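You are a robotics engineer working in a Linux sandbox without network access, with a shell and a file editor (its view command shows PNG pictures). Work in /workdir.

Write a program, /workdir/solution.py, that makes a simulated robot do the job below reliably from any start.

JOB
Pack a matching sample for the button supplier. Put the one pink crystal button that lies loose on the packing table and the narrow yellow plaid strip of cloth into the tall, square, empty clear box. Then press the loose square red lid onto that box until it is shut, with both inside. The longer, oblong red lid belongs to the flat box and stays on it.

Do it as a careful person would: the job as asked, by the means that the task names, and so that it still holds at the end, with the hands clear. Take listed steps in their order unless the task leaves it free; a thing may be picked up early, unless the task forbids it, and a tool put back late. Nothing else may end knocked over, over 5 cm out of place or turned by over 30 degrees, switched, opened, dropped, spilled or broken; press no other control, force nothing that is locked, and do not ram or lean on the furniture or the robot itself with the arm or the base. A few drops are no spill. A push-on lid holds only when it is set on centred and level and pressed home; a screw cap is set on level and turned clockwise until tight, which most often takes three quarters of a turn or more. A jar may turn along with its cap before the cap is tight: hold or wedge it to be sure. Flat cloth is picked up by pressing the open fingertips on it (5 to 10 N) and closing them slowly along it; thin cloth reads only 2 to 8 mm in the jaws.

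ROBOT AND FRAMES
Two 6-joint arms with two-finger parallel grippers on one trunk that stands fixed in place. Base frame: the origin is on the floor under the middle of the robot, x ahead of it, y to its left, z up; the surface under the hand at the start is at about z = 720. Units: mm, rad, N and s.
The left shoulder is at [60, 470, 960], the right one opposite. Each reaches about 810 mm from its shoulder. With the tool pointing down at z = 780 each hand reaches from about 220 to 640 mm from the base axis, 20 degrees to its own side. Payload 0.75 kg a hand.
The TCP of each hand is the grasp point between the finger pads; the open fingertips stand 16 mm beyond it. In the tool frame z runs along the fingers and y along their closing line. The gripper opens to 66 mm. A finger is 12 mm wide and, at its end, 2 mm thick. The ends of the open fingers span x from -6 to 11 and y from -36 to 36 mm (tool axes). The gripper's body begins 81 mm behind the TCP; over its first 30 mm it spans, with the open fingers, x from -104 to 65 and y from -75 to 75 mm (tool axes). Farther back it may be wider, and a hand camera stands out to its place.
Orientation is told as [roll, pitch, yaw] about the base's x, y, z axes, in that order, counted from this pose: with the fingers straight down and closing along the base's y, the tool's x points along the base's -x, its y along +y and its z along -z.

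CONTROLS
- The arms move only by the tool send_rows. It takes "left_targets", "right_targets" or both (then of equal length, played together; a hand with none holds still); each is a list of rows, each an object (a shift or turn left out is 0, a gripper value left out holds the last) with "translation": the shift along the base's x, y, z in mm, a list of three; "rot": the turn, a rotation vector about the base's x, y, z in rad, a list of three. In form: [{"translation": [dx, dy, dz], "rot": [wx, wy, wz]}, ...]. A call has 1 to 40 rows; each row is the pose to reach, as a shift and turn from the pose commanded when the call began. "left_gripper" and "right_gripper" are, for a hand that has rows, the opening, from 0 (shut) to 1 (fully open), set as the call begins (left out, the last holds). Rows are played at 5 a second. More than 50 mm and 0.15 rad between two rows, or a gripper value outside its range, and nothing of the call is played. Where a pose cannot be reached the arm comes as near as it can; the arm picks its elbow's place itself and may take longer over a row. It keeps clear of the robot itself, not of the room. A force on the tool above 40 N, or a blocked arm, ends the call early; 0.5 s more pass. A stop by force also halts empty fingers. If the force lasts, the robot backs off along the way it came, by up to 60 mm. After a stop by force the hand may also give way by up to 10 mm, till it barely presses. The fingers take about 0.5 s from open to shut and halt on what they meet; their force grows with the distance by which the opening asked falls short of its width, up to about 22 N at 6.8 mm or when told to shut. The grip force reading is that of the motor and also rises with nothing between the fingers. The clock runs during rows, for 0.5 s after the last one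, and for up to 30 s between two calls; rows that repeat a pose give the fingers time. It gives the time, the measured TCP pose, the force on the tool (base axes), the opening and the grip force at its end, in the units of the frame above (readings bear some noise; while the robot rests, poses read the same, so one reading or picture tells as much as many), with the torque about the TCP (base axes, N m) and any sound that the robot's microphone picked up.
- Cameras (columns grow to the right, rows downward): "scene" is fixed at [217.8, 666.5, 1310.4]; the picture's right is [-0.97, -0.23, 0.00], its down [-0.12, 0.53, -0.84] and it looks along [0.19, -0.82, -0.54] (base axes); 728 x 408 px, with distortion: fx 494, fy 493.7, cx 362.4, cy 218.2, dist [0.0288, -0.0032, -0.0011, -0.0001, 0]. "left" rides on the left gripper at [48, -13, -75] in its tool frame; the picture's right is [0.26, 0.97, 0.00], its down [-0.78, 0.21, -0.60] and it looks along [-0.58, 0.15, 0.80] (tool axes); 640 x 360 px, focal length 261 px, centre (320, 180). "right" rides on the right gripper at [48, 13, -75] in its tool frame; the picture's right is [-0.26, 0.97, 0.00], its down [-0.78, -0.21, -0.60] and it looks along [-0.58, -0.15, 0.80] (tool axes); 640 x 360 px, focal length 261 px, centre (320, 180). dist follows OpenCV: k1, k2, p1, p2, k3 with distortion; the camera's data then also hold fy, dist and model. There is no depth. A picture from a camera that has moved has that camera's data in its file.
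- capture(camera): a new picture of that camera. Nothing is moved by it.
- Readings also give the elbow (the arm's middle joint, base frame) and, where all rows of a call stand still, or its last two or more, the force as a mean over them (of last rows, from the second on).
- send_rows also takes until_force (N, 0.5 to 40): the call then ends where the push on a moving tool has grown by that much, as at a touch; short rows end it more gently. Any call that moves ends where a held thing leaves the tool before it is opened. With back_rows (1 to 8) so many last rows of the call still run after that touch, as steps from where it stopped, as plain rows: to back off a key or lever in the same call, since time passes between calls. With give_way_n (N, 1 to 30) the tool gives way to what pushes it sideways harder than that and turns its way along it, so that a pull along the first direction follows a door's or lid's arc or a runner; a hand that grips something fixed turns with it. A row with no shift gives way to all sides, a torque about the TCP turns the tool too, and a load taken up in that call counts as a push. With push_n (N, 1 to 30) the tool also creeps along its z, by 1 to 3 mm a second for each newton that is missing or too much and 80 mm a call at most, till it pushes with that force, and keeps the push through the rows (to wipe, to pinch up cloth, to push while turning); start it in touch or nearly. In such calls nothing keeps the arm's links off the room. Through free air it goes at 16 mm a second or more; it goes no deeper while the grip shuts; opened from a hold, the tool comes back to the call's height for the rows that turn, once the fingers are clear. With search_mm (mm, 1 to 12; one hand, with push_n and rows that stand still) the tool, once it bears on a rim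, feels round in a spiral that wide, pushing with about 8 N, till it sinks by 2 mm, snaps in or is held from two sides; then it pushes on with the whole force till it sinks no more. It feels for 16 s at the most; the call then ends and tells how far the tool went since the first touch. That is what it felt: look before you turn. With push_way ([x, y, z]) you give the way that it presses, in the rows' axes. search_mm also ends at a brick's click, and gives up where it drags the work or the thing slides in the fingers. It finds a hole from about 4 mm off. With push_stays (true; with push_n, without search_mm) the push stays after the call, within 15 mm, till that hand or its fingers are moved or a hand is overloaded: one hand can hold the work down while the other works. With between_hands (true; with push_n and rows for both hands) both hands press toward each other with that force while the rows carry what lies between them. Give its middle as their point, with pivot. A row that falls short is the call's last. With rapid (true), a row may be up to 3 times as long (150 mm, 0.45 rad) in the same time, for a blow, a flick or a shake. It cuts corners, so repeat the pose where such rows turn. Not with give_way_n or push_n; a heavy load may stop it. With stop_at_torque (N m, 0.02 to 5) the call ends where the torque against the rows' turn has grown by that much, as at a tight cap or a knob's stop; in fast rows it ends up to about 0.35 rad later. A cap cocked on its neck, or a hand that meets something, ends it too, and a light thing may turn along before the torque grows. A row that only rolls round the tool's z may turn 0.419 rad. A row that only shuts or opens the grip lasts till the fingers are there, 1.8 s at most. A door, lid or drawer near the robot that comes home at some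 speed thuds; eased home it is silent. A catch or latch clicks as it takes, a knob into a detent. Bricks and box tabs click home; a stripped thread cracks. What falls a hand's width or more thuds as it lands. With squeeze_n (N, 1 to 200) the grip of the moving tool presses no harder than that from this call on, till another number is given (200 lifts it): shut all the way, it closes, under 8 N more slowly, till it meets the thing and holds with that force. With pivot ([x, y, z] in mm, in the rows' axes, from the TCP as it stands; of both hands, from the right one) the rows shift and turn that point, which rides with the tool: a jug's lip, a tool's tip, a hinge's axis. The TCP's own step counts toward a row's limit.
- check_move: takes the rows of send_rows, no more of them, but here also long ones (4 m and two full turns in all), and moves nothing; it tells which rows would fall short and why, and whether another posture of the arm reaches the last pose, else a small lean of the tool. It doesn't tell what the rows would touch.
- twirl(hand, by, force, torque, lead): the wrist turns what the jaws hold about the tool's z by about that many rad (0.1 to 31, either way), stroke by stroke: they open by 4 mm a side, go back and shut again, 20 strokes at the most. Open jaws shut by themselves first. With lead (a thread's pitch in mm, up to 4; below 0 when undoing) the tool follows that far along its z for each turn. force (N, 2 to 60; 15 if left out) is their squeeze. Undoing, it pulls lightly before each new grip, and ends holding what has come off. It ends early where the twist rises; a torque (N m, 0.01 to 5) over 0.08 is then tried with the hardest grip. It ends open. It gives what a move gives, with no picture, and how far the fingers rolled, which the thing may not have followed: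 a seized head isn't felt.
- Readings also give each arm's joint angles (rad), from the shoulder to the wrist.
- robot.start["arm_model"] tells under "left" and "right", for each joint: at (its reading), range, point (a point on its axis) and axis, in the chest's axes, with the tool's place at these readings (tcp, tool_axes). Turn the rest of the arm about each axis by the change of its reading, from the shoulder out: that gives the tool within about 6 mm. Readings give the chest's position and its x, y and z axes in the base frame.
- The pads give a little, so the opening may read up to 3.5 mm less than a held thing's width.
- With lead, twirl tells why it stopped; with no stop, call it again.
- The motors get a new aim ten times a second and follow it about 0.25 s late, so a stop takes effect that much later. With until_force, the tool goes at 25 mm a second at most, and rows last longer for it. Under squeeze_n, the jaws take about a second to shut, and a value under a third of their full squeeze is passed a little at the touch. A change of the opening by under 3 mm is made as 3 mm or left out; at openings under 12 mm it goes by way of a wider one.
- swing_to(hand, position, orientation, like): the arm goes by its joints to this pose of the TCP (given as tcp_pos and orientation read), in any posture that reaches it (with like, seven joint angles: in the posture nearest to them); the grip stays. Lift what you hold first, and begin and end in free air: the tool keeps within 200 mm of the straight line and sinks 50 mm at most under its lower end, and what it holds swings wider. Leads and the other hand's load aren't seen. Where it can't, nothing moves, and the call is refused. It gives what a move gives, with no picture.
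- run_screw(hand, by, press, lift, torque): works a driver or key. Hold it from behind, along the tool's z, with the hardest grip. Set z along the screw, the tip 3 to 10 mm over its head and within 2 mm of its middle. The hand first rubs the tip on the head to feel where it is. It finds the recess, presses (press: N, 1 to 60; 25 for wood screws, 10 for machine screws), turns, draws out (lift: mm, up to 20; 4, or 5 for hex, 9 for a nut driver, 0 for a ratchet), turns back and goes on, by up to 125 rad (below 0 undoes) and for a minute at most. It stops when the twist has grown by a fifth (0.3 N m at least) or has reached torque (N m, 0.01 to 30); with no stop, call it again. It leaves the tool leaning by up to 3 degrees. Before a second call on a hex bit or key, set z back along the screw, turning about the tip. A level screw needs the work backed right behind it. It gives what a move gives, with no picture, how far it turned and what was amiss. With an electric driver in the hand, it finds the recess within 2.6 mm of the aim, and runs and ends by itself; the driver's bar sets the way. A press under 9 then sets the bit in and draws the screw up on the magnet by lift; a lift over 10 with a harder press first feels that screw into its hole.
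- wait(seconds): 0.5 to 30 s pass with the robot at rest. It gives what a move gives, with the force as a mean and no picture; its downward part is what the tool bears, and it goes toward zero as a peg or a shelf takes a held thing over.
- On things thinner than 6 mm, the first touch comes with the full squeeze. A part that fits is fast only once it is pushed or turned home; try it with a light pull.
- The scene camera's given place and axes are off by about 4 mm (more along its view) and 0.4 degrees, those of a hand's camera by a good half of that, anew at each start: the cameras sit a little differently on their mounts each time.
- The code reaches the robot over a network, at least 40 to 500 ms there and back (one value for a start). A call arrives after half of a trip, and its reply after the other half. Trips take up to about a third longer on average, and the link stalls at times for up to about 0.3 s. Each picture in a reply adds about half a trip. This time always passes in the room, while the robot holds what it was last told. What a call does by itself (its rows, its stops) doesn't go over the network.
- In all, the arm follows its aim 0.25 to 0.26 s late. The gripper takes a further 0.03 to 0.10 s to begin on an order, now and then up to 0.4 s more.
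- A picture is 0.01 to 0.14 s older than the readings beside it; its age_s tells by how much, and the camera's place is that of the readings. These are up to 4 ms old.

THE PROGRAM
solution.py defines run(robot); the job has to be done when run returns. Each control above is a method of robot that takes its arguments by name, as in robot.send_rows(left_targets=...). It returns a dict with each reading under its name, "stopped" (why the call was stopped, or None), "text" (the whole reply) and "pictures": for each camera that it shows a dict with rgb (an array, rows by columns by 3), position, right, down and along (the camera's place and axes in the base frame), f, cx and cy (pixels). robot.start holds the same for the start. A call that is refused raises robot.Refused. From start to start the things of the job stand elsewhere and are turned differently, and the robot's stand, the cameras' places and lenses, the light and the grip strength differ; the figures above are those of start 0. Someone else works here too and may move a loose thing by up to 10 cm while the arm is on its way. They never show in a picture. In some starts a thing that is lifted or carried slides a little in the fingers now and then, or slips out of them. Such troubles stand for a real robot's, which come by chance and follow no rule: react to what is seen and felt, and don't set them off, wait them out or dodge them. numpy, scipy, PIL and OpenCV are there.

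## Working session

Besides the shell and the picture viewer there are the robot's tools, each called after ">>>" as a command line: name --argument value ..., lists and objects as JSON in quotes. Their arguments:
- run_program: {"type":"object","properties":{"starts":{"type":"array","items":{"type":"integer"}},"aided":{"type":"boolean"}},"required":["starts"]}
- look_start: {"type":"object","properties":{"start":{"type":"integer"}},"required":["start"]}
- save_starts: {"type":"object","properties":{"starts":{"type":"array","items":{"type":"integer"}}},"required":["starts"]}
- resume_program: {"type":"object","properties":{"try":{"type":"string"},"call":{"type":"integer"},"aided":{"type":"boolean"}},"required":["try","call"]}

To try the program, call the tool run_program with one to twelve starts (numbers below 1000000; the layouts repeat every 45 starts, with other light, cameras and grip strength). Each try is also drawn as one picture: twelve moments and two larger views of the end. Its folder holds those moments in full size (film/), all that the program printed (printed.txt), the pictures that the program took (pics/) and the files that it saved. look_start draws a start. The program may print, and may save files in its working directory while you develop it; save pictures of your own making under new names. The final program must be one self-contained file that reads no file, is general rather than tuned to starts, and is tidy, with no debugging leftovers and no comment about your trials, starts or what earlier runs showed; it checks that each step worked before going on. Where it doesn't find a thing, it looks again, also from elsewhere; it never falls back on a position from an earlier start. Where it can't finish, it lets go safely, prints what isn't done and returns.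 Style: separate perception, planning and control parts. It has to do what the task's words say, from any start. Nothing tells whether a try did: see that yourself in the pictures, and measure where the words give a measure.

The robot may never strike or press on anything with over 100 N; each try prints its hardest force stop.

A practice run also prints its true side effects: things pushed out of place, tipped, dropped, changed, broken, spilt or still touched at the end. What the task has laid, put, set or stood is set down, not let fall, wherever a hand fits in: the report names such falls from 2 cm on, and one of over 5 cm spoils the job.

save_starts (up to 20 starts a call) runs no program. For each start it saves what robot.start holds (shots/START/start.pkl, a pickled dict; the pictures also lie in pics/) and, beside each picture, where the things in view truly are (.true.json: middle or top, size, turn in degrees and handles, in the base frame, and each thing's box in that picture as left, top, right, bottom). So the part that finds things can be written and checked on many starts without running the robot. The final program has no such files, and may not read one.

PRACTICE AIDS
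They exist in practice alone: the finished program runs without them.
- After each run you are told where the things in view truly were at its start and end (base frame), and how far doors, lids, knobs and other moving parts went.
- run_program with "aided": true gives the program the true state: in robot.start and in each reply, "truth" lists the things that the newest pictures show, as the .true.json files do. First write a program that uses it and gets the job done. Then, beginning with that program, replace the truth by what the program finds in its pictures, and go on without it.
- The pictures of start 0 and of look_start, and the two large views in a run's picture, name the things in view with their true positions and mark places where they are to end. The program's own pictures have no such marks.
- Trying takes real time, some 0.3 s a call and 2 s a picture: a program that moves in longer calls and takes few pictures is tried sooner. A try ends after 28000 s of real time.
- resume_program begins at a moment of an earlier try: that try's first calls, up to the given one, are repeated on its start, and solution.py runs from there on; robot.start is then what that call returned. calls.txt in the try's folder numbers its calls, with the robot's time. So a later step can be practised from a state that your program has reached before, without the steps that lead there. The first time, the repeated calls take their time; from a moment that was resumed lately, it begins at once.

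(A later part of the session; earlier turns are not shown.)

```bash
cd /workdir; ls; wc -l src/*.py; cat build.sh; ls runs | tail -20
```

```text
ba.pkl
ba.py
base.py
build.sh
cal.py
crop.py
ctx.sh
dbg.py
ds.py
e1.py
e10.py
e11.py
e12.py
e2.py
e3.py
e4.py
e5.py
e6.py
e7.py
e8.py
e9.py
ed1.py
ed2.py
ed3.py
ed4.py
ed5.py
ed6.py
ed7.py
edge.npy
ev.sh
fr.py
fr2.py
geo.py
h.py
jm.py
jm2.py
kin.py
mk.sh
mkset.py
mont.py
pic.py
pics
rp.py
runs
sag.pkl
sag.py
sag2.py
sag3.py
sag4.py
sag5.py
set
set2
set3
shots
slips.py
sm.sh
solution.py
src
src_ctx3
src_ctx4
start0
sub.py
t1.py
t10.py
t11.py
t12.py
t13.py
t14.py
t15.py
t16.py
t17.py
t2.py
t20.py
t21.py
t3.py
t30.py
t31.py
t32.py
t33.py
t34.py
t35.py
t36.py
t37.py
t38.py
t4.py
t5.py
t5b.py
t6.py
t7.py
t8.py
t9.py
tbl.py
v
z.py
  199 src/a_base.py
  582 src/b_see.py
  307 src/c_plan.py
  159 src/d_act.py
  658 src/e_job.py
   29 src/y_drop.py
   39 src/z_cheat.py
   58 src/z_dev.py
 2031 total
#!/bin/bash
cd /workdir; cat src/a_base.py src/b_see.py src/c_plan.py src/d_act.py src/e_job.py > solution.py
[ -n "$1" ] && cat src/z_dev.py >> solution.py
[ -n "$2" ] && { echo "MODE='$2'; SEED=${3:-0}"; cat src/y_$1.py; } >> solution.py
python3 -c "import ast;ast.parse(open('solution.py').read())"; wc -l solution.py
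025_start30
025_start39
025_start7
026_start13
027_start13
028_start13
029_start3
029_start4
029_start5
029_start8
030_start10
030_start3
030_start4
030_start9
031_start10
031_start12
031_start14
031_start15
031_start17
031_start20
```

```bash
cd /workdir; cat src/e_job.py | head -420
```

```text
# ======================================================================================
# The job
# ======================================================================================

Load = namedtuple("Load", "name least most carry_height")
BUTTON = Load("button", 9.0, 15.5, TABLE + 135)
STRIP = Load("strip", 0.6, 9.0, TABLE + 175)
LID = Load("lid", 8.0, 14.0, TABLE + 135)
UPTURNED_LID = Load("lid", 1.2, 8.0, TABLE + 135)
TRIES = 5
PACKING_RANGE = 560.0
LID_RANGE = 565.0


def other_side(side):
    return SIDES[1 - SIDES.index(side)]


class Job:
    def __init__(self, robot):
        self.link = Link(robot)
        self.chains = {side: Kinematics(robot.start, side) for side in SIDES}
        self.world = World(robot.start, self.chains, self.link.joints())
        self.planner = Planner(self.chains, self.world)
        self.arms = {side: Arm(side, self.link, self.chains[side], self.world) for side in SIDES}
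        self.parked, self.calibrated = set(), set()
        self.loose = {"button": None, "strip": None}
        self.packed, self.shut = set(), False
        self.held, self.let_go_at = None, {}
        self.box_home, self.troubles = None, []

    # ---- moving about

    def travel(self, side, goal, height=TRAVEL_HEIGHT, **options):
        """Rises above everything, crosses over and comes down to a pose."""
        arm, waypoints = self.arms[side], []
        here = arm.pose()
        self.parked.discard(side)
        if flat_distance(here, goal) > 25 or np.linalg.norm(step_between(here, goal)[3:]) > 0.3:
            for pose in (here, goal):
                if pose[2, 3] < height - 8:
                    above = backed_off(pose, min((height - pose[2, 3]) / -pose[2, 2], 60) * (pose[0, 3] < 270))
                    waypoints.append(self.planner.eased(side, placed_at(above, [*above[:2, 3], height])))
        if waypoints and goal[2, 3] < height - 20:
            arm.move(*waypoints, **options)
            waypoints = []
        return arm.move(*waypoints, goal, **options)

    def park(self, side):
        if side not in self.parked:
            self.travel(side, self.planner.parking(side), pace=25 if self.holding(side) else 45,
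                        opening=None if self.holding(side) else 66)
            self.parked.add(side)

    def park_both(self):
        for side in SIDES:
            self.park(side)

    def holding(self, side):
        return self.held is not None and self.held[0] == side

    def make_way(self, side):
        """Parks the other arm."""
        self.park(other_side(side))

    # ---- looking

    def observe(self, camera, unobstructed=False):
        """Takes a picture and refines everything that shows in it; returns it and the names seen."""
        picture = self.link.picture(camera)
        if unobstructed:
            picture.take_dark_as_background()
        self.world.begin(picture)
        seen = {name for name in SHAPES if self.world.track(picture, name)}
        if seen:
            seen |= {name for name in set(SHAPES) - seen if self.world.track(picture, name)}
        return picture, seen

    def look_at(self, side, target, distance=300, roll=0.0, sway=0.0):
        pose = self.planner.viewpoint(side, target, distance, roll, sway)
        if pose is None:
            return None, set()
        self.make_way(side)
        try:
            self.travel(side, pose, opening=None if self.holding(side) else 66)
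        except OutOfReach:
            return None, set()
        return self.observe(side)

    def eye_for_box(self, side):
        """This hand, unless only the other one's camera can make out the open box."""
        swap = self.link.dazzled(side) and not self.link.dazzled(other_side(side)) and not self.shut
        return other_side(side) if swap and self.held is None else side

    def overview(self):
        self.park_both()
        picture = self.link.picture("scene")
        self.world.begin(picture)
        return picture

    def search(self, side, guess, from_overview):
        """Hand pictures in which to seek a thing: at a guess, where the overview suggests, then all over."""
        def views():
            if guess is not None:
                yield side, guess, 300, 0.0
                yield side, guess, 380, 0.7
                yield other_side(side), guess, 340, 0.0
            for point in from_overview(self.overview())[:2]:
                yield self.planner.nearer_side(point) if side not in self.calibrated else side, point, 340, 0.0
            for x, y in product((450, 300, 580), (60, -120, 240)):
                point = np.array([x, y, TABLE + 30.0])
                yield self.planner.nearer_side(point), point, 400, 0.0

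        for hand, point, distance, roll in views():
            picture, seen = self.look_at(hand, point, distance, roll)
            if picture is not None:
                yield picture, seen

    def middle_of(self, name):
        return transform(self.world.pose(name), SHAPES[name].hull.mean(axis=0) * (0.75 if name == "box" else 1))

    def locate(self, name, side):
        """Measures the lid or the box with a hand's camera, searching if it is not where expected."""
        def suggestions(picture):
            if name == "lid":
                return find_red(picture, self.world.camera(picture))
            return [pose[:3, 3] + [0, 0, 45] for pose in self.world.candidates(picture, name)]

        guess = self.middle_of(name) if self.world.knows(name) else self.let_go_at.get(name)
        for picture, seen in self.search(side, guess, suggestions):
            if name in seen:
                return
            saved = self.world.snapshot()
            if self.world.find(picture, name) and (name != "lid" or self.confirm_lid(picture.camera)):
                return
            self.world.restore(saved)
            self.world.lid_may_lean |= name == "lid" and bool(self.calibrated)
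        raise Trouble(f"the {name} was not found")

    def confirm_lid(self, side):
        """Whether a newly found lid also shows from two other sides."""
        sightings = 0
        for distance, roll, sway in ((290, -0.7, 0.35), (290, 0.7, -0.35), (340, 0.0, 0.0)):
            if sightings < 2:
                self.world.settle_lid()
                sightings += "lid" in self.look_at(side, self.middle_of("lid"), distance, roll, sway)[1]
        return sightings == 2

    def calibrate(self, side, name):
        """Views a thing from several sides, which shows how far this arm's readings are off."""
        self.locate(name, side)
        for roll, sway, distance in ((-1.3, 0, 270), (0, 0.35, 260), (1.3, 0, 270), (0.3, -0.35, 330)):
            self.look_at(side, self.middle_of(name), distance, roll, sway)
        self.calibrated.add(side)

    def box_pose(self):
        """The box as last measured; once it is shut, its lid shows that best."""
        box = self.world.pose("box")
        if self.shut:
            lid = self.world.pose("lid")
            return upright(*lid[:2, 3], TABLE, yaw_of(box) + wrap(yaw_of(lid) - yaw_of(box), np.pi / 2))
        return upright(*box[:2, 3], TABLE, yaw_of(box))

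    def box_mark(self):
        """The shape by which the box is measured."""
        return "lid" if self.shut else "box"

    def expect_box(self, box):
        """After a touch the box, with its lid if shut, is known only roughly."""
        self.world.put("box", box, 5, 0.3, 0.1, 3)
        if self.shut:
            self.world.put("lid", box @ shift(z=LID_SEAT - 1), 5, 1, 0.5, 3)

    def locate_box(self, side=None):
        side = self.eye_for_box(side or self.planner.nearer_side(self.middle_of("box")))
        self.locate(self.box_mark(), side)
        return self.box_pose()

    def watch_box(self, side):
        """Sets a hand where its camera sees the box, and measures the box from there."""
        for _ in range(2):
            pose = self.planner.lookout(side, self.box_pose())
            if pose is None:
                break
            self.travel(side, pose, opening=66)
            if self.sees_box(side):
                return self.box_pose()
            self.locate_box(side)
        raise Mishap("the box cannot be watched")

    def sees_box(self, side):
        return self.shows_box(*self.observe(side))

    def shows_box(self, picture, seen):
        """False if the box should show in a picture and does not."""
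        return "box" in seen or self.world.find(picture, "box") or self.link.dazzled(picture.camera)

    def sight(self, name, picture):
        """Looks for the button or the strip in a picture; returns its middle, or None."""
        camera = self.world.camera(picture)
        if name == "button":
            found = find_button(picture, camera, self.loose[name] if self.is_in_box(name) else None)
        else:
            found = find_strip(picture, camera)
        if found is None:
            return None
        self.loose[name] = found
        return self.place_of(name)

    def place_of(self, name):
        found = self.loose[name]
        return found.middle if isinstance(found, Strip) else found

    def seek(self, name):
        def suggestions(picture):
            middle = self.sight(name, picture)
            return [] if middle is None else [middle]

        guess = self.place_of(name)
        side = "left" if guess is None else self.planner.nearer_side(guess)
        for picture, _ in self.search(side, guess, suggestions):
            if self.sight(name, picture) is not None:
                return
        raise Trouble(f"the {name} was not found")

    def points_of(self, name):
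        found = self.loose[name]
        return np.empty((0, 3)) if found is None else found.points[::4] if name == "strip" else found[None]

    def is_in_box(self, name):
        points = self.points_of(name)
        return len(points) > 0 and np.mean(outline_distance(box_prism(self.box_pose()), points) < -5) > 0.95

    def survey(self):
        picture = self.overview()
        if self.box_home is None and self.world.find(picture, "box"):
            self.box_home = self.box_pose()
        for name in self.loose:
            self.sight(name, picture)
        self.calibrate("right", "lid")
        self.calibrate("left", "lid")
        self.calibrate(self.eye_for_box("left"), "box")
        if self.box_home is None or flat_distance(self.box_home, self.box_pose()) < 20:
            self.box_home = self.box_pose()
        for name in self.loose:
            self.seek(name)

    def hover(self, side, grasp, name):
        """Brings the open hand above a grasp on the lid or the box, and makes sure that this has not moved."""
        before = self.world.pose(name)
        self.travel(side, backed_off(grasp, 45), opening=33)
        picture, seen = self.observe(side)
        if name not in seen and not self.world.glimpsed(picture, name):
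            self.locate(name, self.eye_for_box(side) if name == "box" else side)
            if flat_distance(before, self.world.pose(name)) > 6:
                raise Mishap(f"the {name} is no longer where it was")
            self.make_way(side)
            self.travel(side, backed_off(grasp, 45), opening=33)

    # ---- sliding the box

    def around_box(self):
        return self.planner.obstacles("oblong lid") if self.shut else self.planner.obstacles("oblong lid", "lid")

    def slide_box(self, route):
        """Slides the box by its wall or its lid's rim as far along a route as one grip can; False if none can."""
        def height(lean):
            return LID_SEAT - 1 + LID_RECESS + 5 * abs(np.sin(lean)) if self.shut else BOX_HEIGHT - 13 + 6 * lean ** 2

        side, grip, route = self.planner.slide_grip(route, height, 33, self.around_box())
        if side is None:
            return False
        arm, box = self.arms[side], self.locate_box(side)
        if flat_distance(box, route[0]) > 10 or abs(wrap(yaw_of(box) - yaw_of(route[0]))) > 0.15:
            raise Mishap("the box is no longer where it was")
        self.make_way(side)
        self.hover(side, box @ grip, self.box_mark())
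        box = self.box_pose()
        self.expect_box(box)
        arm.approach(box @ grip, (28, 9) if self.shut else (28, 9, 0))
        if self.shut:
            arm.touch_down(box @ grip, 3)
        least, most = (LID.least, LID.most) if self.shut else (2, 10)
        if not least < arm.grip(0) < most:
            raise Mishap("the fingers missed the box's edge")
        try:
            arm.move(*(shift(z=2) @ pose @ grip for pose in route[1:]), pace=13, touching=True)
            arm.move(shift(z=TABLE + grip[2, 3] - 1 - arm.pose()[2, 3]) @ arm.aimed_pose(), pace=4, touching=True)
        finally:
            slid = arm.pose() @ invert(grip)
            self.expect_box(upright(*slid[:2, 3], TABLE, yaw_of(slid)))
        arm.grip(28)
        arm.withdraw()
        self.locate_box(side)
        return True

    def position_box(self, side, limit, needed):
        """Slides the box, if need be, into a shoulder's range and clear of some points; False if it cannot."""
        def margin(spots):
            gaps = outline_distance(box_prism(turn(z=yaw_of(box))), needed - spots[:, None]).min(axis=1, initial=99)
            return np.min([gaps - 4, limit - self.chains[side].range_to(spots), spots[:, 0] - 265], axis=0)

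        def cost(spots):
            total = np.linalg.norm(spots - box[:3, 3] * [1, 1, 0], axis=1) + 5 * np.maximum(305 - spots[:, 0], 0)
            for hand, handy in (("left", PACKING_RANGE), ("right", LID_RANGE)):
                total += 4 * np.maximum(self.chains[hand].range_to(spots) - handy + 12, 0)
            return np.where(margin(spots) > 10, total, np.inf)

        for _ in range(TRIES):
            box = self.box_pose()
            if margin(box[None, :3, 3])[0] > 0:
                return True
            loose = np.vstack([np.empty((0, 3)), *(self.points_of(name) for name in set(self.loose) - self.packed)])
            route = self.planner.box_route(box, cost, self.around_box(), loose)
            if route is None or not self.slide_box(route):
                break
        return False

    def restore_box(self):
        """Slides the box back to where it stood at first."""
        def cost(spots):
            return 10 * np.linalg.norm(spots[:, :2] - home[:2, 3], axis=1)

        home = self.box_home
        if home is None:
            return
        self.locate_box()
        for tolerance in (22, 30, 38, 42, 45):
            box = self.box_pose()
            twist = wrap(yaw_of(home) - yaw_of(box))
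            if flat_distance(box, home) < tolerance and abs(twist) < 18 * DEGREE:
                return
            route = self.planner.box_route(box, cost, self.around_box(), [])
            if route is not None:
                self.slide_box([pose @ turn(z=twist * k / (len(route) - 1)) for k, pose in enumerate(route)])
        raise Trouble("the box is not back in its place")

    # ---- packing

    def check_hold(self):
        side, load = self.held
        if not load.least < self.arms[side].opening() < load.most:
            raise Mishap(f"the {load.name} is not in the fingers")

    def plan_pick(self, name):
        if name == "button":
            strip = None if "strip" in self.packed else self.loose["strip"]
            return self.planner.button_grasp(self.loose["button"], strip, 32)
        return self.planner.strip_grasp(self.loose["strip"], 30)

    def pick(self, load):
        """Picks the button or the strip up from the table."""
        name = load.name
        side, grasp = self.plan_pick(name)
        if side is None:
            raise Trouble(f"the {name} is out of reach")
        if not self.position_box(side, PACKING_RANGE, room_needed(grasp, 32)):
            raise Trouble("the box could not be brought into reach")
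        arm, expected = self.arms[side], self.points_of(name).mean(axis=0)
        self.make_way(side)
        self.travel(side, backed_off(grasp, 45), opening=32 if load is BUTTON else 30)
        picture, _ = self.observe(side)
        camera = self.world.camera(picture)
        if load is BUTTON:
            button = find_button(picture, camera, expected)
            if button is None or np.linalg.norm(button - expected) > 12:
                raise Mishap("the button is no longer where it was")
            grasp = shift(*(button - expected)) @ grasp
        else:
            line = transform(invert(camera) @ grasp, [[(0, y, 0) for y in np.linspace(-10, 10, 9)]])
            if sample(picture.is_plain, picture.project(line)).mean() > 0.3:
                raise Mishap("the strip is no longer where it was")
        arm.approach(grasp, (24, 10))
        if not arm.touch_down(grasp, 3 if load is BUTTON else 7):
            raise Mishap("the fingers did not meet the table")
        for opening in (20, 0) if load is BUTTON else (22, 14, 0):
            arm.grip(opening)
        self.held = side, load
        self.check_hold()
        arm.withdraw(35)
        self.check_hold()

    def deposit(self):
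        """Carries the held thing over the box, lowers it to the floor and lets go."""
        side, load = self.held
        arm, watcher = self.arms[side], other_side(side)
        box = self.watch_box(watcher)
        for _ in range(TRIES):
            inside = self.planner.release_pose(side, box, arm.pose(), 14 if load is BUTTON else 21)
            if inside is None:
                self.set_down()
                raise Mishap("the box is out of this hand's reach")
            above = self.planner.eased(side, placed_at(inside, [*inside[:2, 3], load.carry_height]))
            self.travel(side, above, load.carry_height, pace=22)
            self.check_hold()
            if not self.sees_box(watcher):
                raise Mishap("the box is no longer where it was")
            if flat_distance(box, self.box_pose()) < 4:
                break
            box = self.box_pose()
        else:
            raise Mishap("the box does not stand still")
        self.expect_box(box)
        arm.move(self.planner.eased(side, placed_at(inside, [*inside[:2, 3], TABLE + BOX_HEIGHT + 8])), pace=12)
        arm.approach(inside, (50, 14, 0))
        arm.grip(26 if load is BUTTON else 34)
        self.held, self.loose[load.name] = None, box[:3, 3] if load is BUTTON else Strip(box[:3, 3], np.empty((0, 3)), None)
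        arm.move(backed_off(inside, 75), self.planner.eased(side, placed_at(inside, [*inside[:2, 3], TRAVEL_HEIGHT])), pace=12)
        self.watch_box(watcher)

    def pack(self, load):
        if self.held is None:
            self.seek(load.name)
            if not self.is_in_box(load.name):
                self.pick(load)
        if self.held is not None:
            self.deposit()
            self.seek(load.name)
        if not self.is_in_box(load.name):
            raise Mishap(f"the {load.name} does not lie in the box")
```

```bash
cd /workdir; cat src/e_job.py | tail -n +421
```

```text
        self.packed.add(load.name)

    # ---- the lid

    def lid_side(self):
        middle = self.middle_of("lid") if self.world.knows("lid") else self.let_go_at.get("lid", np.zeros(3))
        return self.planner.nearer_side(middle - [0, 150, 0])

    def pick_lid(self):
        """Pinches the lid's edge; how thick that is tells which side of the lid is up."""
        box = self.box_pose()
        if flat_distance(self.world.pose("lid"), box) > 100:
            self.position_box(self.lid_side(), LID_RANGE, np.empty((0, 3)))
        if flat_distance(self.box_pose(), box) > 5:
            self.locate("lid", self.lid_side())
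        side, grip = self.planner.lid_grip(self.world.pose("lid"), self.box_pose(), 33)
        if side is None:
            raise Trouble("the lid cannot be grasped where it lies")
        arm = self.arms[side]
        self.watch_box(other_side(side))
        self.hover(side, self.world.pose("lid") @ grip, "lid")
        lid = self.world.pose("lid")
        arm.approach(lid @ grip, (25, 9))
        arm.touch_down(lid @ grip, 3, 7, lid[:3, 2])
        self.held = side, LID if arm.grip(0) > LID.least else UPTURNED_LID
        if self.held[1] is UPTURNED_LID:
            grip = placed_at(grip, [*grip[:2, 3] * LID_SKIRT / LID_RIM, grip[2, 3] - 6])
        self.world.put("lid", invert(grip), 3, 3, 3, 2, holder=side)
        self.world.loosen("oblong lid")
        self.check_hold()
        arm.move(shift(*lid[:3, 2] * 20) @ arm.pose(), pace=4)
        lowest = transform(arm.pose() @ self.world.pose("lid"), SHAPES["lid"].hull)[:, 2].min()
        arm.move(self.planner.eased(side, shift(z=max(TABLE + BOX_HEIGHT + 20 - lowest, 0)) @ arm.pose()), pace=10)
        self.check_hold()

    def turn_lid_over(self):
        """Holds the upturned lid out to the other hand, which takes it by its rim."""
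        giver = self.held[0]
        taker = other_side(giver)
        if tilt_of(self.world.pose("lid") @ DOWN) > 12 * DEGREE:
            self.set_down()
            raise Mishap("the upturned lid needs a square grip")
        self.make_way(giver)
        offering = self.planner.offering(giver)
        self.travel(giver, offering, offering[2, 3], pace=16)
        self.check_hold()
        upturned = self.world.pose("lid")
        lid = upturned @ turn(x=np.pi)
        grip = self.planner.taking_grip(lid)
        self.world.put("lid", lid, 6, 5, 5, 5, holder=giver)
        try:
            lid, seen = self.arms[giver].pose() @ lid, set()
            for distance in (330, 260):
                self.travel(taker, self.planner.aimed(taker, lid[:3, 3], distance, lid @ grip), pace=25, opening=66)
                seen |= self.observe(taker, unobstructed=True)[1]
                lid = self.arms[giver].pose() @ self.world.pose("lid")
            if "lid" not in seen:
                raise Mishap("the lid cannot be seen in the fingers")
        finally:
            self.world.put("lid", self.world.pose("lid") @ turn(x=np.pi), 3, 3, 3, 3, holder=giver)
        self.arms[taker].move(backed_off(lid @ grip, 50), pace=20, opening=30)
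        self.arms[taker].approach(lid @ grip, (25, 9, 4))
        self.arms[taker].move(backed_off(lid @ grip, -3), pace=4, touching=True)
        if not LID.least < self.arms[taker].grip(0) < LID.most:
            raise Mishap("the other hand missed the lid's rim")
        self.held = taker, LID
        self.world.put("lid", invert(grip), 3, 3, 3, 3, holder=taker)
        self.arms[giver].grip(26)
        self.arms[giver].withdraw(90, pace=12)
        self.park(giver)
        self.travel(taker, hand_pose([330, 0.4 * self.chains[taker].shoulder[1], offering[2, 3]], 0.0), pace=16)
        self.check_hold()

    def measure_held_lid(self, side):
        """Measures the lid in the fingers, where it may have slid, and the box beneath it."""
        self.world.put("lid", self.world.pose("lid"), 4, 3, 4, 4, holder=side)
        self.observe(side)
        picture, seen = self.observe(other_side(side))
        if "lid" not in seen:
            self.world.put("lid", self.world.pose("lid"), 10, 8, 10, 10, holder=side)
            if not self.world.track(picture, "lid"):
                raise Mishap("the lid cannot be seen in the fingers")
        if not self.shows_box(picture, seen):
            raise Mishap("the box is no longer where it was")
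        return self.box_pose()

    def set_lid_on(self):
        side = self.held[0]
        arm = self.arms[side]
        box = self.watch_box(other_side(side))
        for attempt in range(TRIES):
            path = self.planner.lid_path(side, box, self.world.pose("lid"), arm.pose())
            if path is None:
                self.set_down()
                raise Mishap("the box is out of reach for the lid")
            if attempt and np.abs(step_between(arm.pose(), path[0]) / np.repeat([8, 0.08], 3)).max() < 1:
                break
            self.travel(side, path[0], LID.carry_height, pace=16)
            self.check_hold()
            box = self.measure_held_lid(side)
        else:
            raise Mishap("the lid does not come to rest over the box")
        arm.move(shift(z=10) @ path[1], pace=5)
        arm.move(path[1], pace=4)
        self.check_hold()
        self.expect_box(box)
        arm.move(*path[2:], pace=3, touching=True)
        self.check_hold()
        lid = arm.pose() @ self.world.pose("lid")
        arm.grip(22)
        self.held = None
        self.expect_box(upright(*lid[:2, 3], TABLE, yaw_of(box)))
        self.world.put("lid", upright(*lid[:2, 3], TABLE + LID_SEAT, yaw_of(lid)), 6, 4, 4, 4)
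        arm.withdraw(45, pace=6)
        self.observe(other_side(side))

    def lid_is_on(self):
        lid, box = self.world.pose("lid"), self.world.pose("box")
        level = tilt_of(lid) < 4 * DEGREE and abs(lid[2, 3] - TABLE - LID_SEAT) < 5
        centred = flat_distance(lid, box) < 6 and abs(wrap(yaw_of(lid) - yaw_of(box), np.pi / 2)) < 6 * DEGREE
        return level and (centred or "snap" in self.link.heard)

    def press_lid(self):
        """Presses on the lid's middle, harder step by step, until it snaps home."""
        middle = self.world.pose("lid")[:3, 3]
        side = self.lid_side()
        arm = self.arms[side]
        self.make_way(side)
        top = hand_pose([*middle[:2], TABLE + LID_SEAT + LID_RECESS], self.chains[side].bearing(middle))
        top = shift(z=-45) @ self.planner.eased(side, shift(z=45) @ top)
        self.travel(side, shift(z=40) @ top, opening=0)
        arm.move(shift(z=10) @ top, pace=8)
        self.expect_box(self.box_pose())
        self.world.put("lid", self.world.pose("lid"), 5, 2, 1.5, 3)
        for depth in (10, 17, 24):
            arm.move(shift(z=-depth) @ top, pace=4, touching=True)
            if "snap" in self.link.heard:
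                break
        arm.move(shift(z=40) @ top, pace=8)

    def close_box(self):
        if self.held is None:
            self.locate("lid", self.lid_side())
        if self.held is None and not self.lid_is_on():
            self.pick_lid()
        if self.held is not None and self.held[1] is UPTURNED_LID:
            self.turn_lid_over()
        if self.held is not None:
            self.link.heard = ""
            self.set_lid_on()
            self.locate("lid", self.lid_side())
        if not self.lid_is_on():
            raise Mishap("the lid does not sit on the box")
        self.press_lid()
        if "snap" not in self.link.heard:
            raise Mishap("the lid did not snap home")
        self.shut = True

    # ---- when a step fails

    def set_down(self):
        """Puts what is held on a bare spot of the table."""
        side, load = self.held
        arm = self.arms[side]
        resting = self.world.pose("lid") @ shift(z=-9) if load.name == "lid" else DOWN @ shift(z=-3 if load is BUTTON else -15)
        self.make_way(side)
        pose = self.planner.free_spot(side, arm.pose(), resting)
        if pose is None:
            raise Trouble(f"there is no room to put the {load.name} down")
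        self.travel(side, backed_off(pose, 45), load.carry_height, pace=18)
        arm.approach(pose, (15, 0))
        self.release()

    def release(self):
        """Opens a hand whose load is down or gone, and notes roughly where that load is."""
        side, load = self.held
        arm, self.held = self.arms[side], None
        if load.name == "lid":
            self.let_go_at["lid"] = np.array([*(arm.pose() @ self.world.pose("lid"))[:2, 3], TABLE + 50])
            self.world.forget("lid")
            self.world.lid_may_lean = True
            self.world.loosen("oblong lid")
            self.expect_box(self.box_pose())
        else:
            below = np.array([*arm.pose()[:2, 3], TABLE])
            self.loose[load.name] = below if load is BUTTON else Strip(below, np.empty((0, 3)), None)
        arm.grip(26)

    def recover(self):
        """Frees hands that hold nothing of use and raises both above the things."""
        if self.held is not None and not self.held[1].least < self.arms[self.held[0]].opening() < self.held[1].most:
            self.release()
        for side, arm in self.arms.items():
            if arm.pose()[2, 3] < TRAVEL_HEIGHT - 10 or arm.pose()[2, 2] > -0.4:
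                if not self.holding(side):
                    arm.grip(max(arm.opening(), 24))
                arm.withdraw(40)
                pose = arm.pose()
                arm.move(self.planner.eased(side, placed_at(pose, [*pose[:2, 3], max(pose[2, 3], TRAVEL_HEIGHT)])), pace=15)

    def let_go(self):
        """Leaves both hands empty and above the things."""
        self.recover()
        if self.held is not None:
            self.set_down()
            self.recover()

    def persist(self, step):
        for attempt in range(1, 2 * TRIES + 1):
            try:
                if attempt > 1:
                    self.recover()
                return step()
            except Mishap as mishap:
                if attempt == 2 * TRIES:
                    raise
                print(f"Trying again: {mishap}.")

    def carry_out(self, *steps):
        """Does the steps in order, up to the first one that cannot be finished."""
        try:
            for step in steps:
                self.persist(step)
        except Trouble as trouble:
            self.troubles.append(str(trouble))

    def report(self):
        undone = [f"the {name} is not in the box" for name in self.loose if name not in self.packed]
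        undone += ["the lid is not shut"] * (not self.shut) + self.troubles
        return f"Not done: {'; '.join(undone)}." if undone else "Done: the box is packed and shut."


def run(robot):
    job = Job(robot)
    job.carry_out(job.survey, partial(job.pack, BUTTON), partial(job.pack, STRIP), job.close_box)
    job.carry_out(job.let_go, job.restore_box)
    job.carry_out(job.let_go, job.park_both)
    print(job.report())
```

```bash
cd /workdir; cat src/a_base.py src/d_act.py
```

```text
"""Pack the loose pink button and the plaid strip into the tall clear box and press its lid shut.

Perception fits the outlines of known shapes in the pictures and feeds them to one filter, which
estimates where the things are and how far the joint readings and the cameras are off.  Planning
chooses hand poses and sliding paths from these estimates.  Control moves the soft arms to true
poses.  The job strings the steps together and checks each of them.

Lengths are in mm and angles in rad.  A pose is a 4 x 4 matrix; a hand's pose is that of the point
between its fingertips, with the tool's axes.
"""
from collections import namedtuple
from functools import partial
from itertools import islice, product

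import cv2
import numpy as np
from scipy.spatial.transform import Rotation

SIDES = ("left", "right")
TABLE = 720.0
WORK_AREA = ((150.0, 730.0), (-330.0, 470.0))
BOX_HEIGHT = 93.0
BOX_WALL = 55.0
LID_RIM = 55.0
LID_SKIRT = 61.0
LID_RECESS = 5.0
LID_TAB = 31.0
LID_SEAT = 92.5
DEGREE = np.pi / 180


class Trouble(Exception):
    """A step cannot be finished."""


# ======================================================================================
# Geometry
# ======================================================================================

def shift(x=0.0, y=0.0, z=0.0):
    pose = np.eye(4)
    pose[:3, 3] = x, y, z
    return pose


def turn(x=0.0, y=0.0, z=0.0):
    """The pose that turns by a rotation vector."""
    pose = np.eye(4)
    pose[:3, :3] = cv2.Rodrigues(np.array([x, y, z], float))[0]
    return pose


def from_twist(twist):
    return shift(*twist[:3]) @ turn(*twist[3:])


def to_twist(pose):
    return np.r_[pose[:3, 3], Rotation.from_matrix(pose[:3, :3]).as_rotvec()]


def invert(pose):
    inverse = np.eye(4)
    inverse[:3, :3] = pose[:3, :3].T
    inverse[:3, 3] = -pose[:3, 3] @ pose[:3, :3]
    return inverse


def transform(pose, points):
    return np.asarray(points, float) @ pose[:3, :3].T + pose[:3, 3]


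def adjoint(pose):
    """Carries a twist from the pose's own frame to its parent frame."""
    rotation = pose[:3, :3]
    return np.block([[rotation, np.cross(pose[:3, 3], rotation.T).T], [np.zeros((3, 3)), rotation]])


def from_axes(axes, position):
    """The pose with these three axes, made exactly square."""
    left, _, right = np.linalg.svd(np.array(axes, float).T)
    pose = shift(*position)
    pose[:3, :3] = left @ right
    return pose


def upright(x, y, z, yaw=0.0):
    return shift(x, y, z) @ turn(z=yaw)


def placed_at(pose, position):
    moved = pose.copy()
    moved[:3, 3] = position
    return moved


def yaw_of(pose):
    return np.arctan2(pose[1, 0], pose[0, 0])


def tilt_of(pose):
    return np.arccos(np.clip(pose[2, 2], -1, 1))


def step_between(start, end):
    """Shift and rotation vector from one pose to another, in base axes."""
    return np.r_[end[:3, 3] - start[:3, 3], to_twist(end @ invert(start))[3:]]


def blend(start, end, share):
    step = step_between(start, end) * share
    return placed_at(turn(*step[3:]) @ start, start[:3, 3] + step[:3])


def flat_distance(a, b):
    return float(np.hypot(*(a[:2, 3] - b[:2, 3])))


def wrap(angle, period=2 * np.pi):
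    return (angle + period / 2) % period - period / 2


DOWN = turn(y=np.pi)
FINGERTIP = shift(5.5, 0.0, 16.0)


class Kinematics:
    """The chain of one arm, from its six joint angles to the fingertips."""

    JOINTS = [0, 1, 3, 4, 5, 6]
    WRIST = np.array([-5.5, 0.0, -216.0])

    def __init__(self, start, side):
        model, chest = start["arm_model"][side], np.array(start["chest position"])
        self.zero = np.array(model["at"])[self.JOINTS]
        self.limits = np.array(model["range"])[self.JOINTS].T
        self.points = np.array(model["point"])[self.JOINTS] + chest
        self.axes = np.array(model["axis"])[self.JOINTS]
        self.axes /= np.linalg.norm(self.axes, axis=1, keepdims=True)
        self.home = from_axes(model["tool_axes"], model["tcp"] + chest) @ FINGERTIP
        self.shoulder = self.points[1]

    def chain(self, joints):
        """The hand's pose and, column by column, each joint's twist in the base frame."""
        pose, points, axes = np.eye(4), [], []
        for angle, point, axis in zip(joints - self.zero, self.points, self.axes):
            points.append(transform(pose, point))
            axes.append(pose[:3, :3] @ axis)
            link = turn(*(axis * angle))
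            link[:3, 3] = point - link[:3, :3] @ point
            pose = pose @ link
        return pose @ self.home, np.c_[np.cross(points, axes), axes].T

    def hand(self, joints):
        return self.chain(joints)[0]

    def solve(self, goal, joints):
        """Joint angles for a pose, near the given ones; None if there are none."""
        weights = np.repeat([1.0, 200.0], 3)
        for _ in range(40):
            pose, twists = self.chain(joints)
            error = step_between(pose, goal) * weights
            if np.abs(error).max() < 0.02:
                return joints
            slope = adjoint(shift(*-pose[:3, 3])) @ twists * weights[:, None]
            step = np.linalg.solve(slope.T @ slope + 25 * np.eye(6), slope.T @ error)
            joints = joints + step * min(1.0, 0.4 / np.abs(step).max())
        return None

    def posture(self, goal):
        """Joint angles for a pose with the elbow up and the forearm unrolled unless the hand is level; or None."""
        bearing = self.bearing(transform(goal, self.WRIST))
        ahead = self.bearing(transform(self.home, self.WRIST))
        waist = self.zero[0] + (bearing - ahead) * np.sign(self.axes[0, 2])
        level = goal[2, 2] > -0.4
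        joints = np.array([waist, 0.3, 1.5, 0.0, 1.2, 0.0])
        pose, twists = self.chain(joints)
        joints[3] = 1.8 * level * np.sign(np.cross(pose[:3, 2], goal[:3, 2]) @ twists[3:, 3])
        pose, twists = self.chain(joints)
        across = (invert(pose) @ goal)[:2, :2]
        roll = np.arctan2(across[1, 0] - across[0, 1], across[0, 0] + across[1, 1])
        joints[5] = roll * np.sign(twists[3:, 5] @ pose[:3, 2])
        joints = self.solve(goal, joints)
        if joints is None:
            return None
        joints[5] = wrap(joints[5])
        inside = (joints > self.limits[0] + 0.15) & (joints < self.limits[1] - 0.15)
        return joints if inside.all() and abs(joints[3]) < 1.3 + 1.2 * level and joints[4] > 0.25 else None

    def stretch(self, pose):
        """How far the wrist is from the shoulder."""
        return float(np.linalg.norm(transform(pose, self.WRIST) - self.shoulder))

    def bearing(self, point):
        return np.arctan2(point[1] - self.shoulder[1], point[0] - self.shoulder[0])

    def range_to(self, points):
        return np.linalg.norm(points[..., :2] - self.shoulder[:2], axis=-1)


# ======================================================================================
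# Control
# ======================================================================================

class Mishap(Trouble):
    """Something went wrong that another try may put right."""


class OutOfReach(Mishap):
    """A move was not begun because the arm cannot make it."""


class Link:
    """The line to the robot: keeps the newest readings and what has been heard."""

    def __init__(self, robot):
        self.robot, self.reading, self.heard = robot, robot.start, ""
        self.white = {camera: table_white(data["rgb"]) for camera, data in robot.start["pictures"].items()}

    def dazzled(self, camera):
        """Whether a camera burns the table out, so that it can hardly make out clear things."""
        return self.white[camera].min() > 250

    def joints(self):
        return {side: np.array(self.reading[side + "_joint angles"])[Kinematics.JOINTS] for side in SIDES}

    def send(self, side, rows, opening):
        """Plays rows; returns why they did not all run, or None."""
        order = {side + "_targets": rows}
        if opening is not None:
            order[side + "_gripper"] = min(opening / 66, 1.0)
        try:
            self.reading = self.robot.send_rows(**order)
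        except self.robot.Refused as refusal:
            raise Mishap(f"a move was refused: {refusal}")
        self.heard += str(self.reading.get("heard") or "")
        return self.reading["stopped"] or ("out of reach" if "out of reach" in self.reading["text"] else None)

    def picture(self, camera):
        data = self.robot.capture(camera=camera)["pictures"][camera]
        return Picture(camera, data, self.joints(), self.white[camera])


class Arm:
    """Moves one hand to true poses, leading each joint by its sag and by its friction."""

    def __init__(self, side, link, chain, world):
        self.side, self.link, self.chain, self.world = side, link, chain, world
        self.command = self.aim = self._joints()
        self.direction = np.zeros(6)
        self.sag = -self._lead(self.command)

    def _lead(self, joints):
        """What a command must add for friction and for the arm's weight, which both grow with the reach."""
        reach = self.chain.range_to(transform(self.chain.hand(joints), self.chain.WRIST)) / 1000
        friction = np.array([0.15, 0.1 + 2.2 * reach, 0.35, 0.15, 0.25, 0.2])
        return (self.direction * friction - [0, 3.3 * reach, 0, 0, 0, 0]) * DEGREE

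    def _joints(self):
        return self.link.joints()[self.side]

    def pose(self):
        return self.chain.hand(self._joints() + self.world.offsets(self.side))

    def aimed_pose(self):
        """Where the hand would be if it touched nothing."""
        return self.chain.hand(self.aim + self.world.offsets(self.side))

    def opening(self):
        return self.link.reading[self.side + "_opening"]

    def upward_force(self):
        return self.link.reading[self.side + "_force"][2]

    def _leg(self, start, goal, pace):
        """True joint angles along a straight line of the fingertips."""
        end = self.chain.posture(goal)
        if end is None:
            end = self.chain.solve(goal, start)
        if end is None or self.chain.stretch(goal) > 597 or np.any(np.clip(end, *self.chain.limits) != end):
            raise OutOfReach(f"the {self.side} hand cannot reach where it should go")
        first, swing = self.chain.hand(start), np.abs(end - start).max()
        count = int(max(np.linalg.norm(goal[:3, 3] - first[:3, 3]) / pace, swing / min(0.13, pace / 130))) + 1
        for share in np.arange(1, count + 1) / count:
            between, pose = start + share * (end - start), blend(first, goal, share)
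            if abs(end - start)[3:].max() > 1.2:
                pose = placed_at(self.chain.hand(between), pose[:3, 3])
            joints = self.chain.solve(pose, between) if self.chain.stretch(pose) < 597 else None
            yield between if joints is None else joints

    def _play(self, commands, opening):
        poses = [self.chain.hand(self.command) @ invert(FINGERTIP)]
        reached = []
        for command in commands + commands[-1:]:
            last, pose = poses[-1], self.chain.hand(command) @ invert(FINGERTIP)
            step = step_between(last, pose)
            count = int(max(np.linalg.norm(step[:3]) / 48, np.linalg.norm(step[3:]) / 0.145)) + 1
            poses += [blend(last, pose, (k + 1) / count) for k in range(count)]
            reached += [command] * count
        for first in range(0, len(reached), 40):
            steps = [step_between(poses[first], pose) for pose in poses[first + 1:first + 41]]
            rows = [{"translation": step[:3].tolist(), "rot": step[3:].tolist()} for step in steps]
            stop = self.link.send(self.side, rows, opening)
            if stop:
                self.aim, self.direction = self._joints(), np.zeros(6)
                self.command = self.aim + self.sag + self._lead(self.aim)
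                raise Mishap(f"the {self.side} hand was stopped: {stop}")
        self.command = commands[-1]

    def move(self, *goals, pace=35, opening=None, touching=False):
        """Goes through the poses at pace mm a row; returns the last one's miss, in base axes."""
        offsets = self.world.offsets(self.side)
        path = [(self.aim if touching else self._joints()) + offsets]
        for goal in goals:
            path += self._leg(path[-1], goal, pace)
        commands, anchor = [], path[0]
        for joints in path[1:]:
            moved = np.abs(joints - anchor) > 0.06 * DEGREE
            self.direction = np.where(moved, np.sign(joints - anchor), self.direction)
            anchor = np.where(moved, joints, anchor)
            commands.append(joints - offsets + self.sag + self._lead(joints))
        self._play(commands, opening)
        self.aim = path[-1] - offsets
        if not touching:
            self.aim = self._joints()
            self.sag = self.command - self.aim - self._lead(path[-1])
        return self.pose()[:3, 3] - goals[-1][:3, 3]

    def grip(self, opening):
        self._play([self.command], opening)
        return self.opening()

    def approach(self, goal, stops, pace=12):
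        """Comes in along the fingers, halting at these distances to learn the joints' lag."""
        for back in stops:
            miss = self.move(backed_off(goal, back), pace=min(pace, max(4, back / 2)))
            if miss[2] > 8:
                raise Mishap(f"the {self.side} hand met something on its way down")

    def touch_down(self, goal, force, deepest=24, normal=(0, 0, 1)):
        """Lowers the fingertips step by step until they press on a surface near a pose; False if they never do."""
        free, push = np.clip(self.upward_force(), 3, 8), 0.0
        for height in np.arange(6, -deepest, -2):
            command, lighter = self.command, min(push, force)
            lag = self.move(shift(*np.multiply(height, normal)) @ goal, pace=4, touching=True) @ normal
            push = self.upward_force() - free
            if push > force and lag > 1.2 or push > force + 8:
                if push > force + 3:
                    self._play([command + (self.command - command) * (force + 1 - lighter) / (push - lighter)], None)
                return True
        return False

    def withdraw(self, distance=45, pace=8):
        """Draws the hand back along its fingers, or straight up where that is out of reach."""
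        pose = self.pose()
        goal = backed_off(pose, distance)
        self.move(goal if self.chain.stretch(goal) < 595 else shift(z=distance) @ pose, pace=pace)
```

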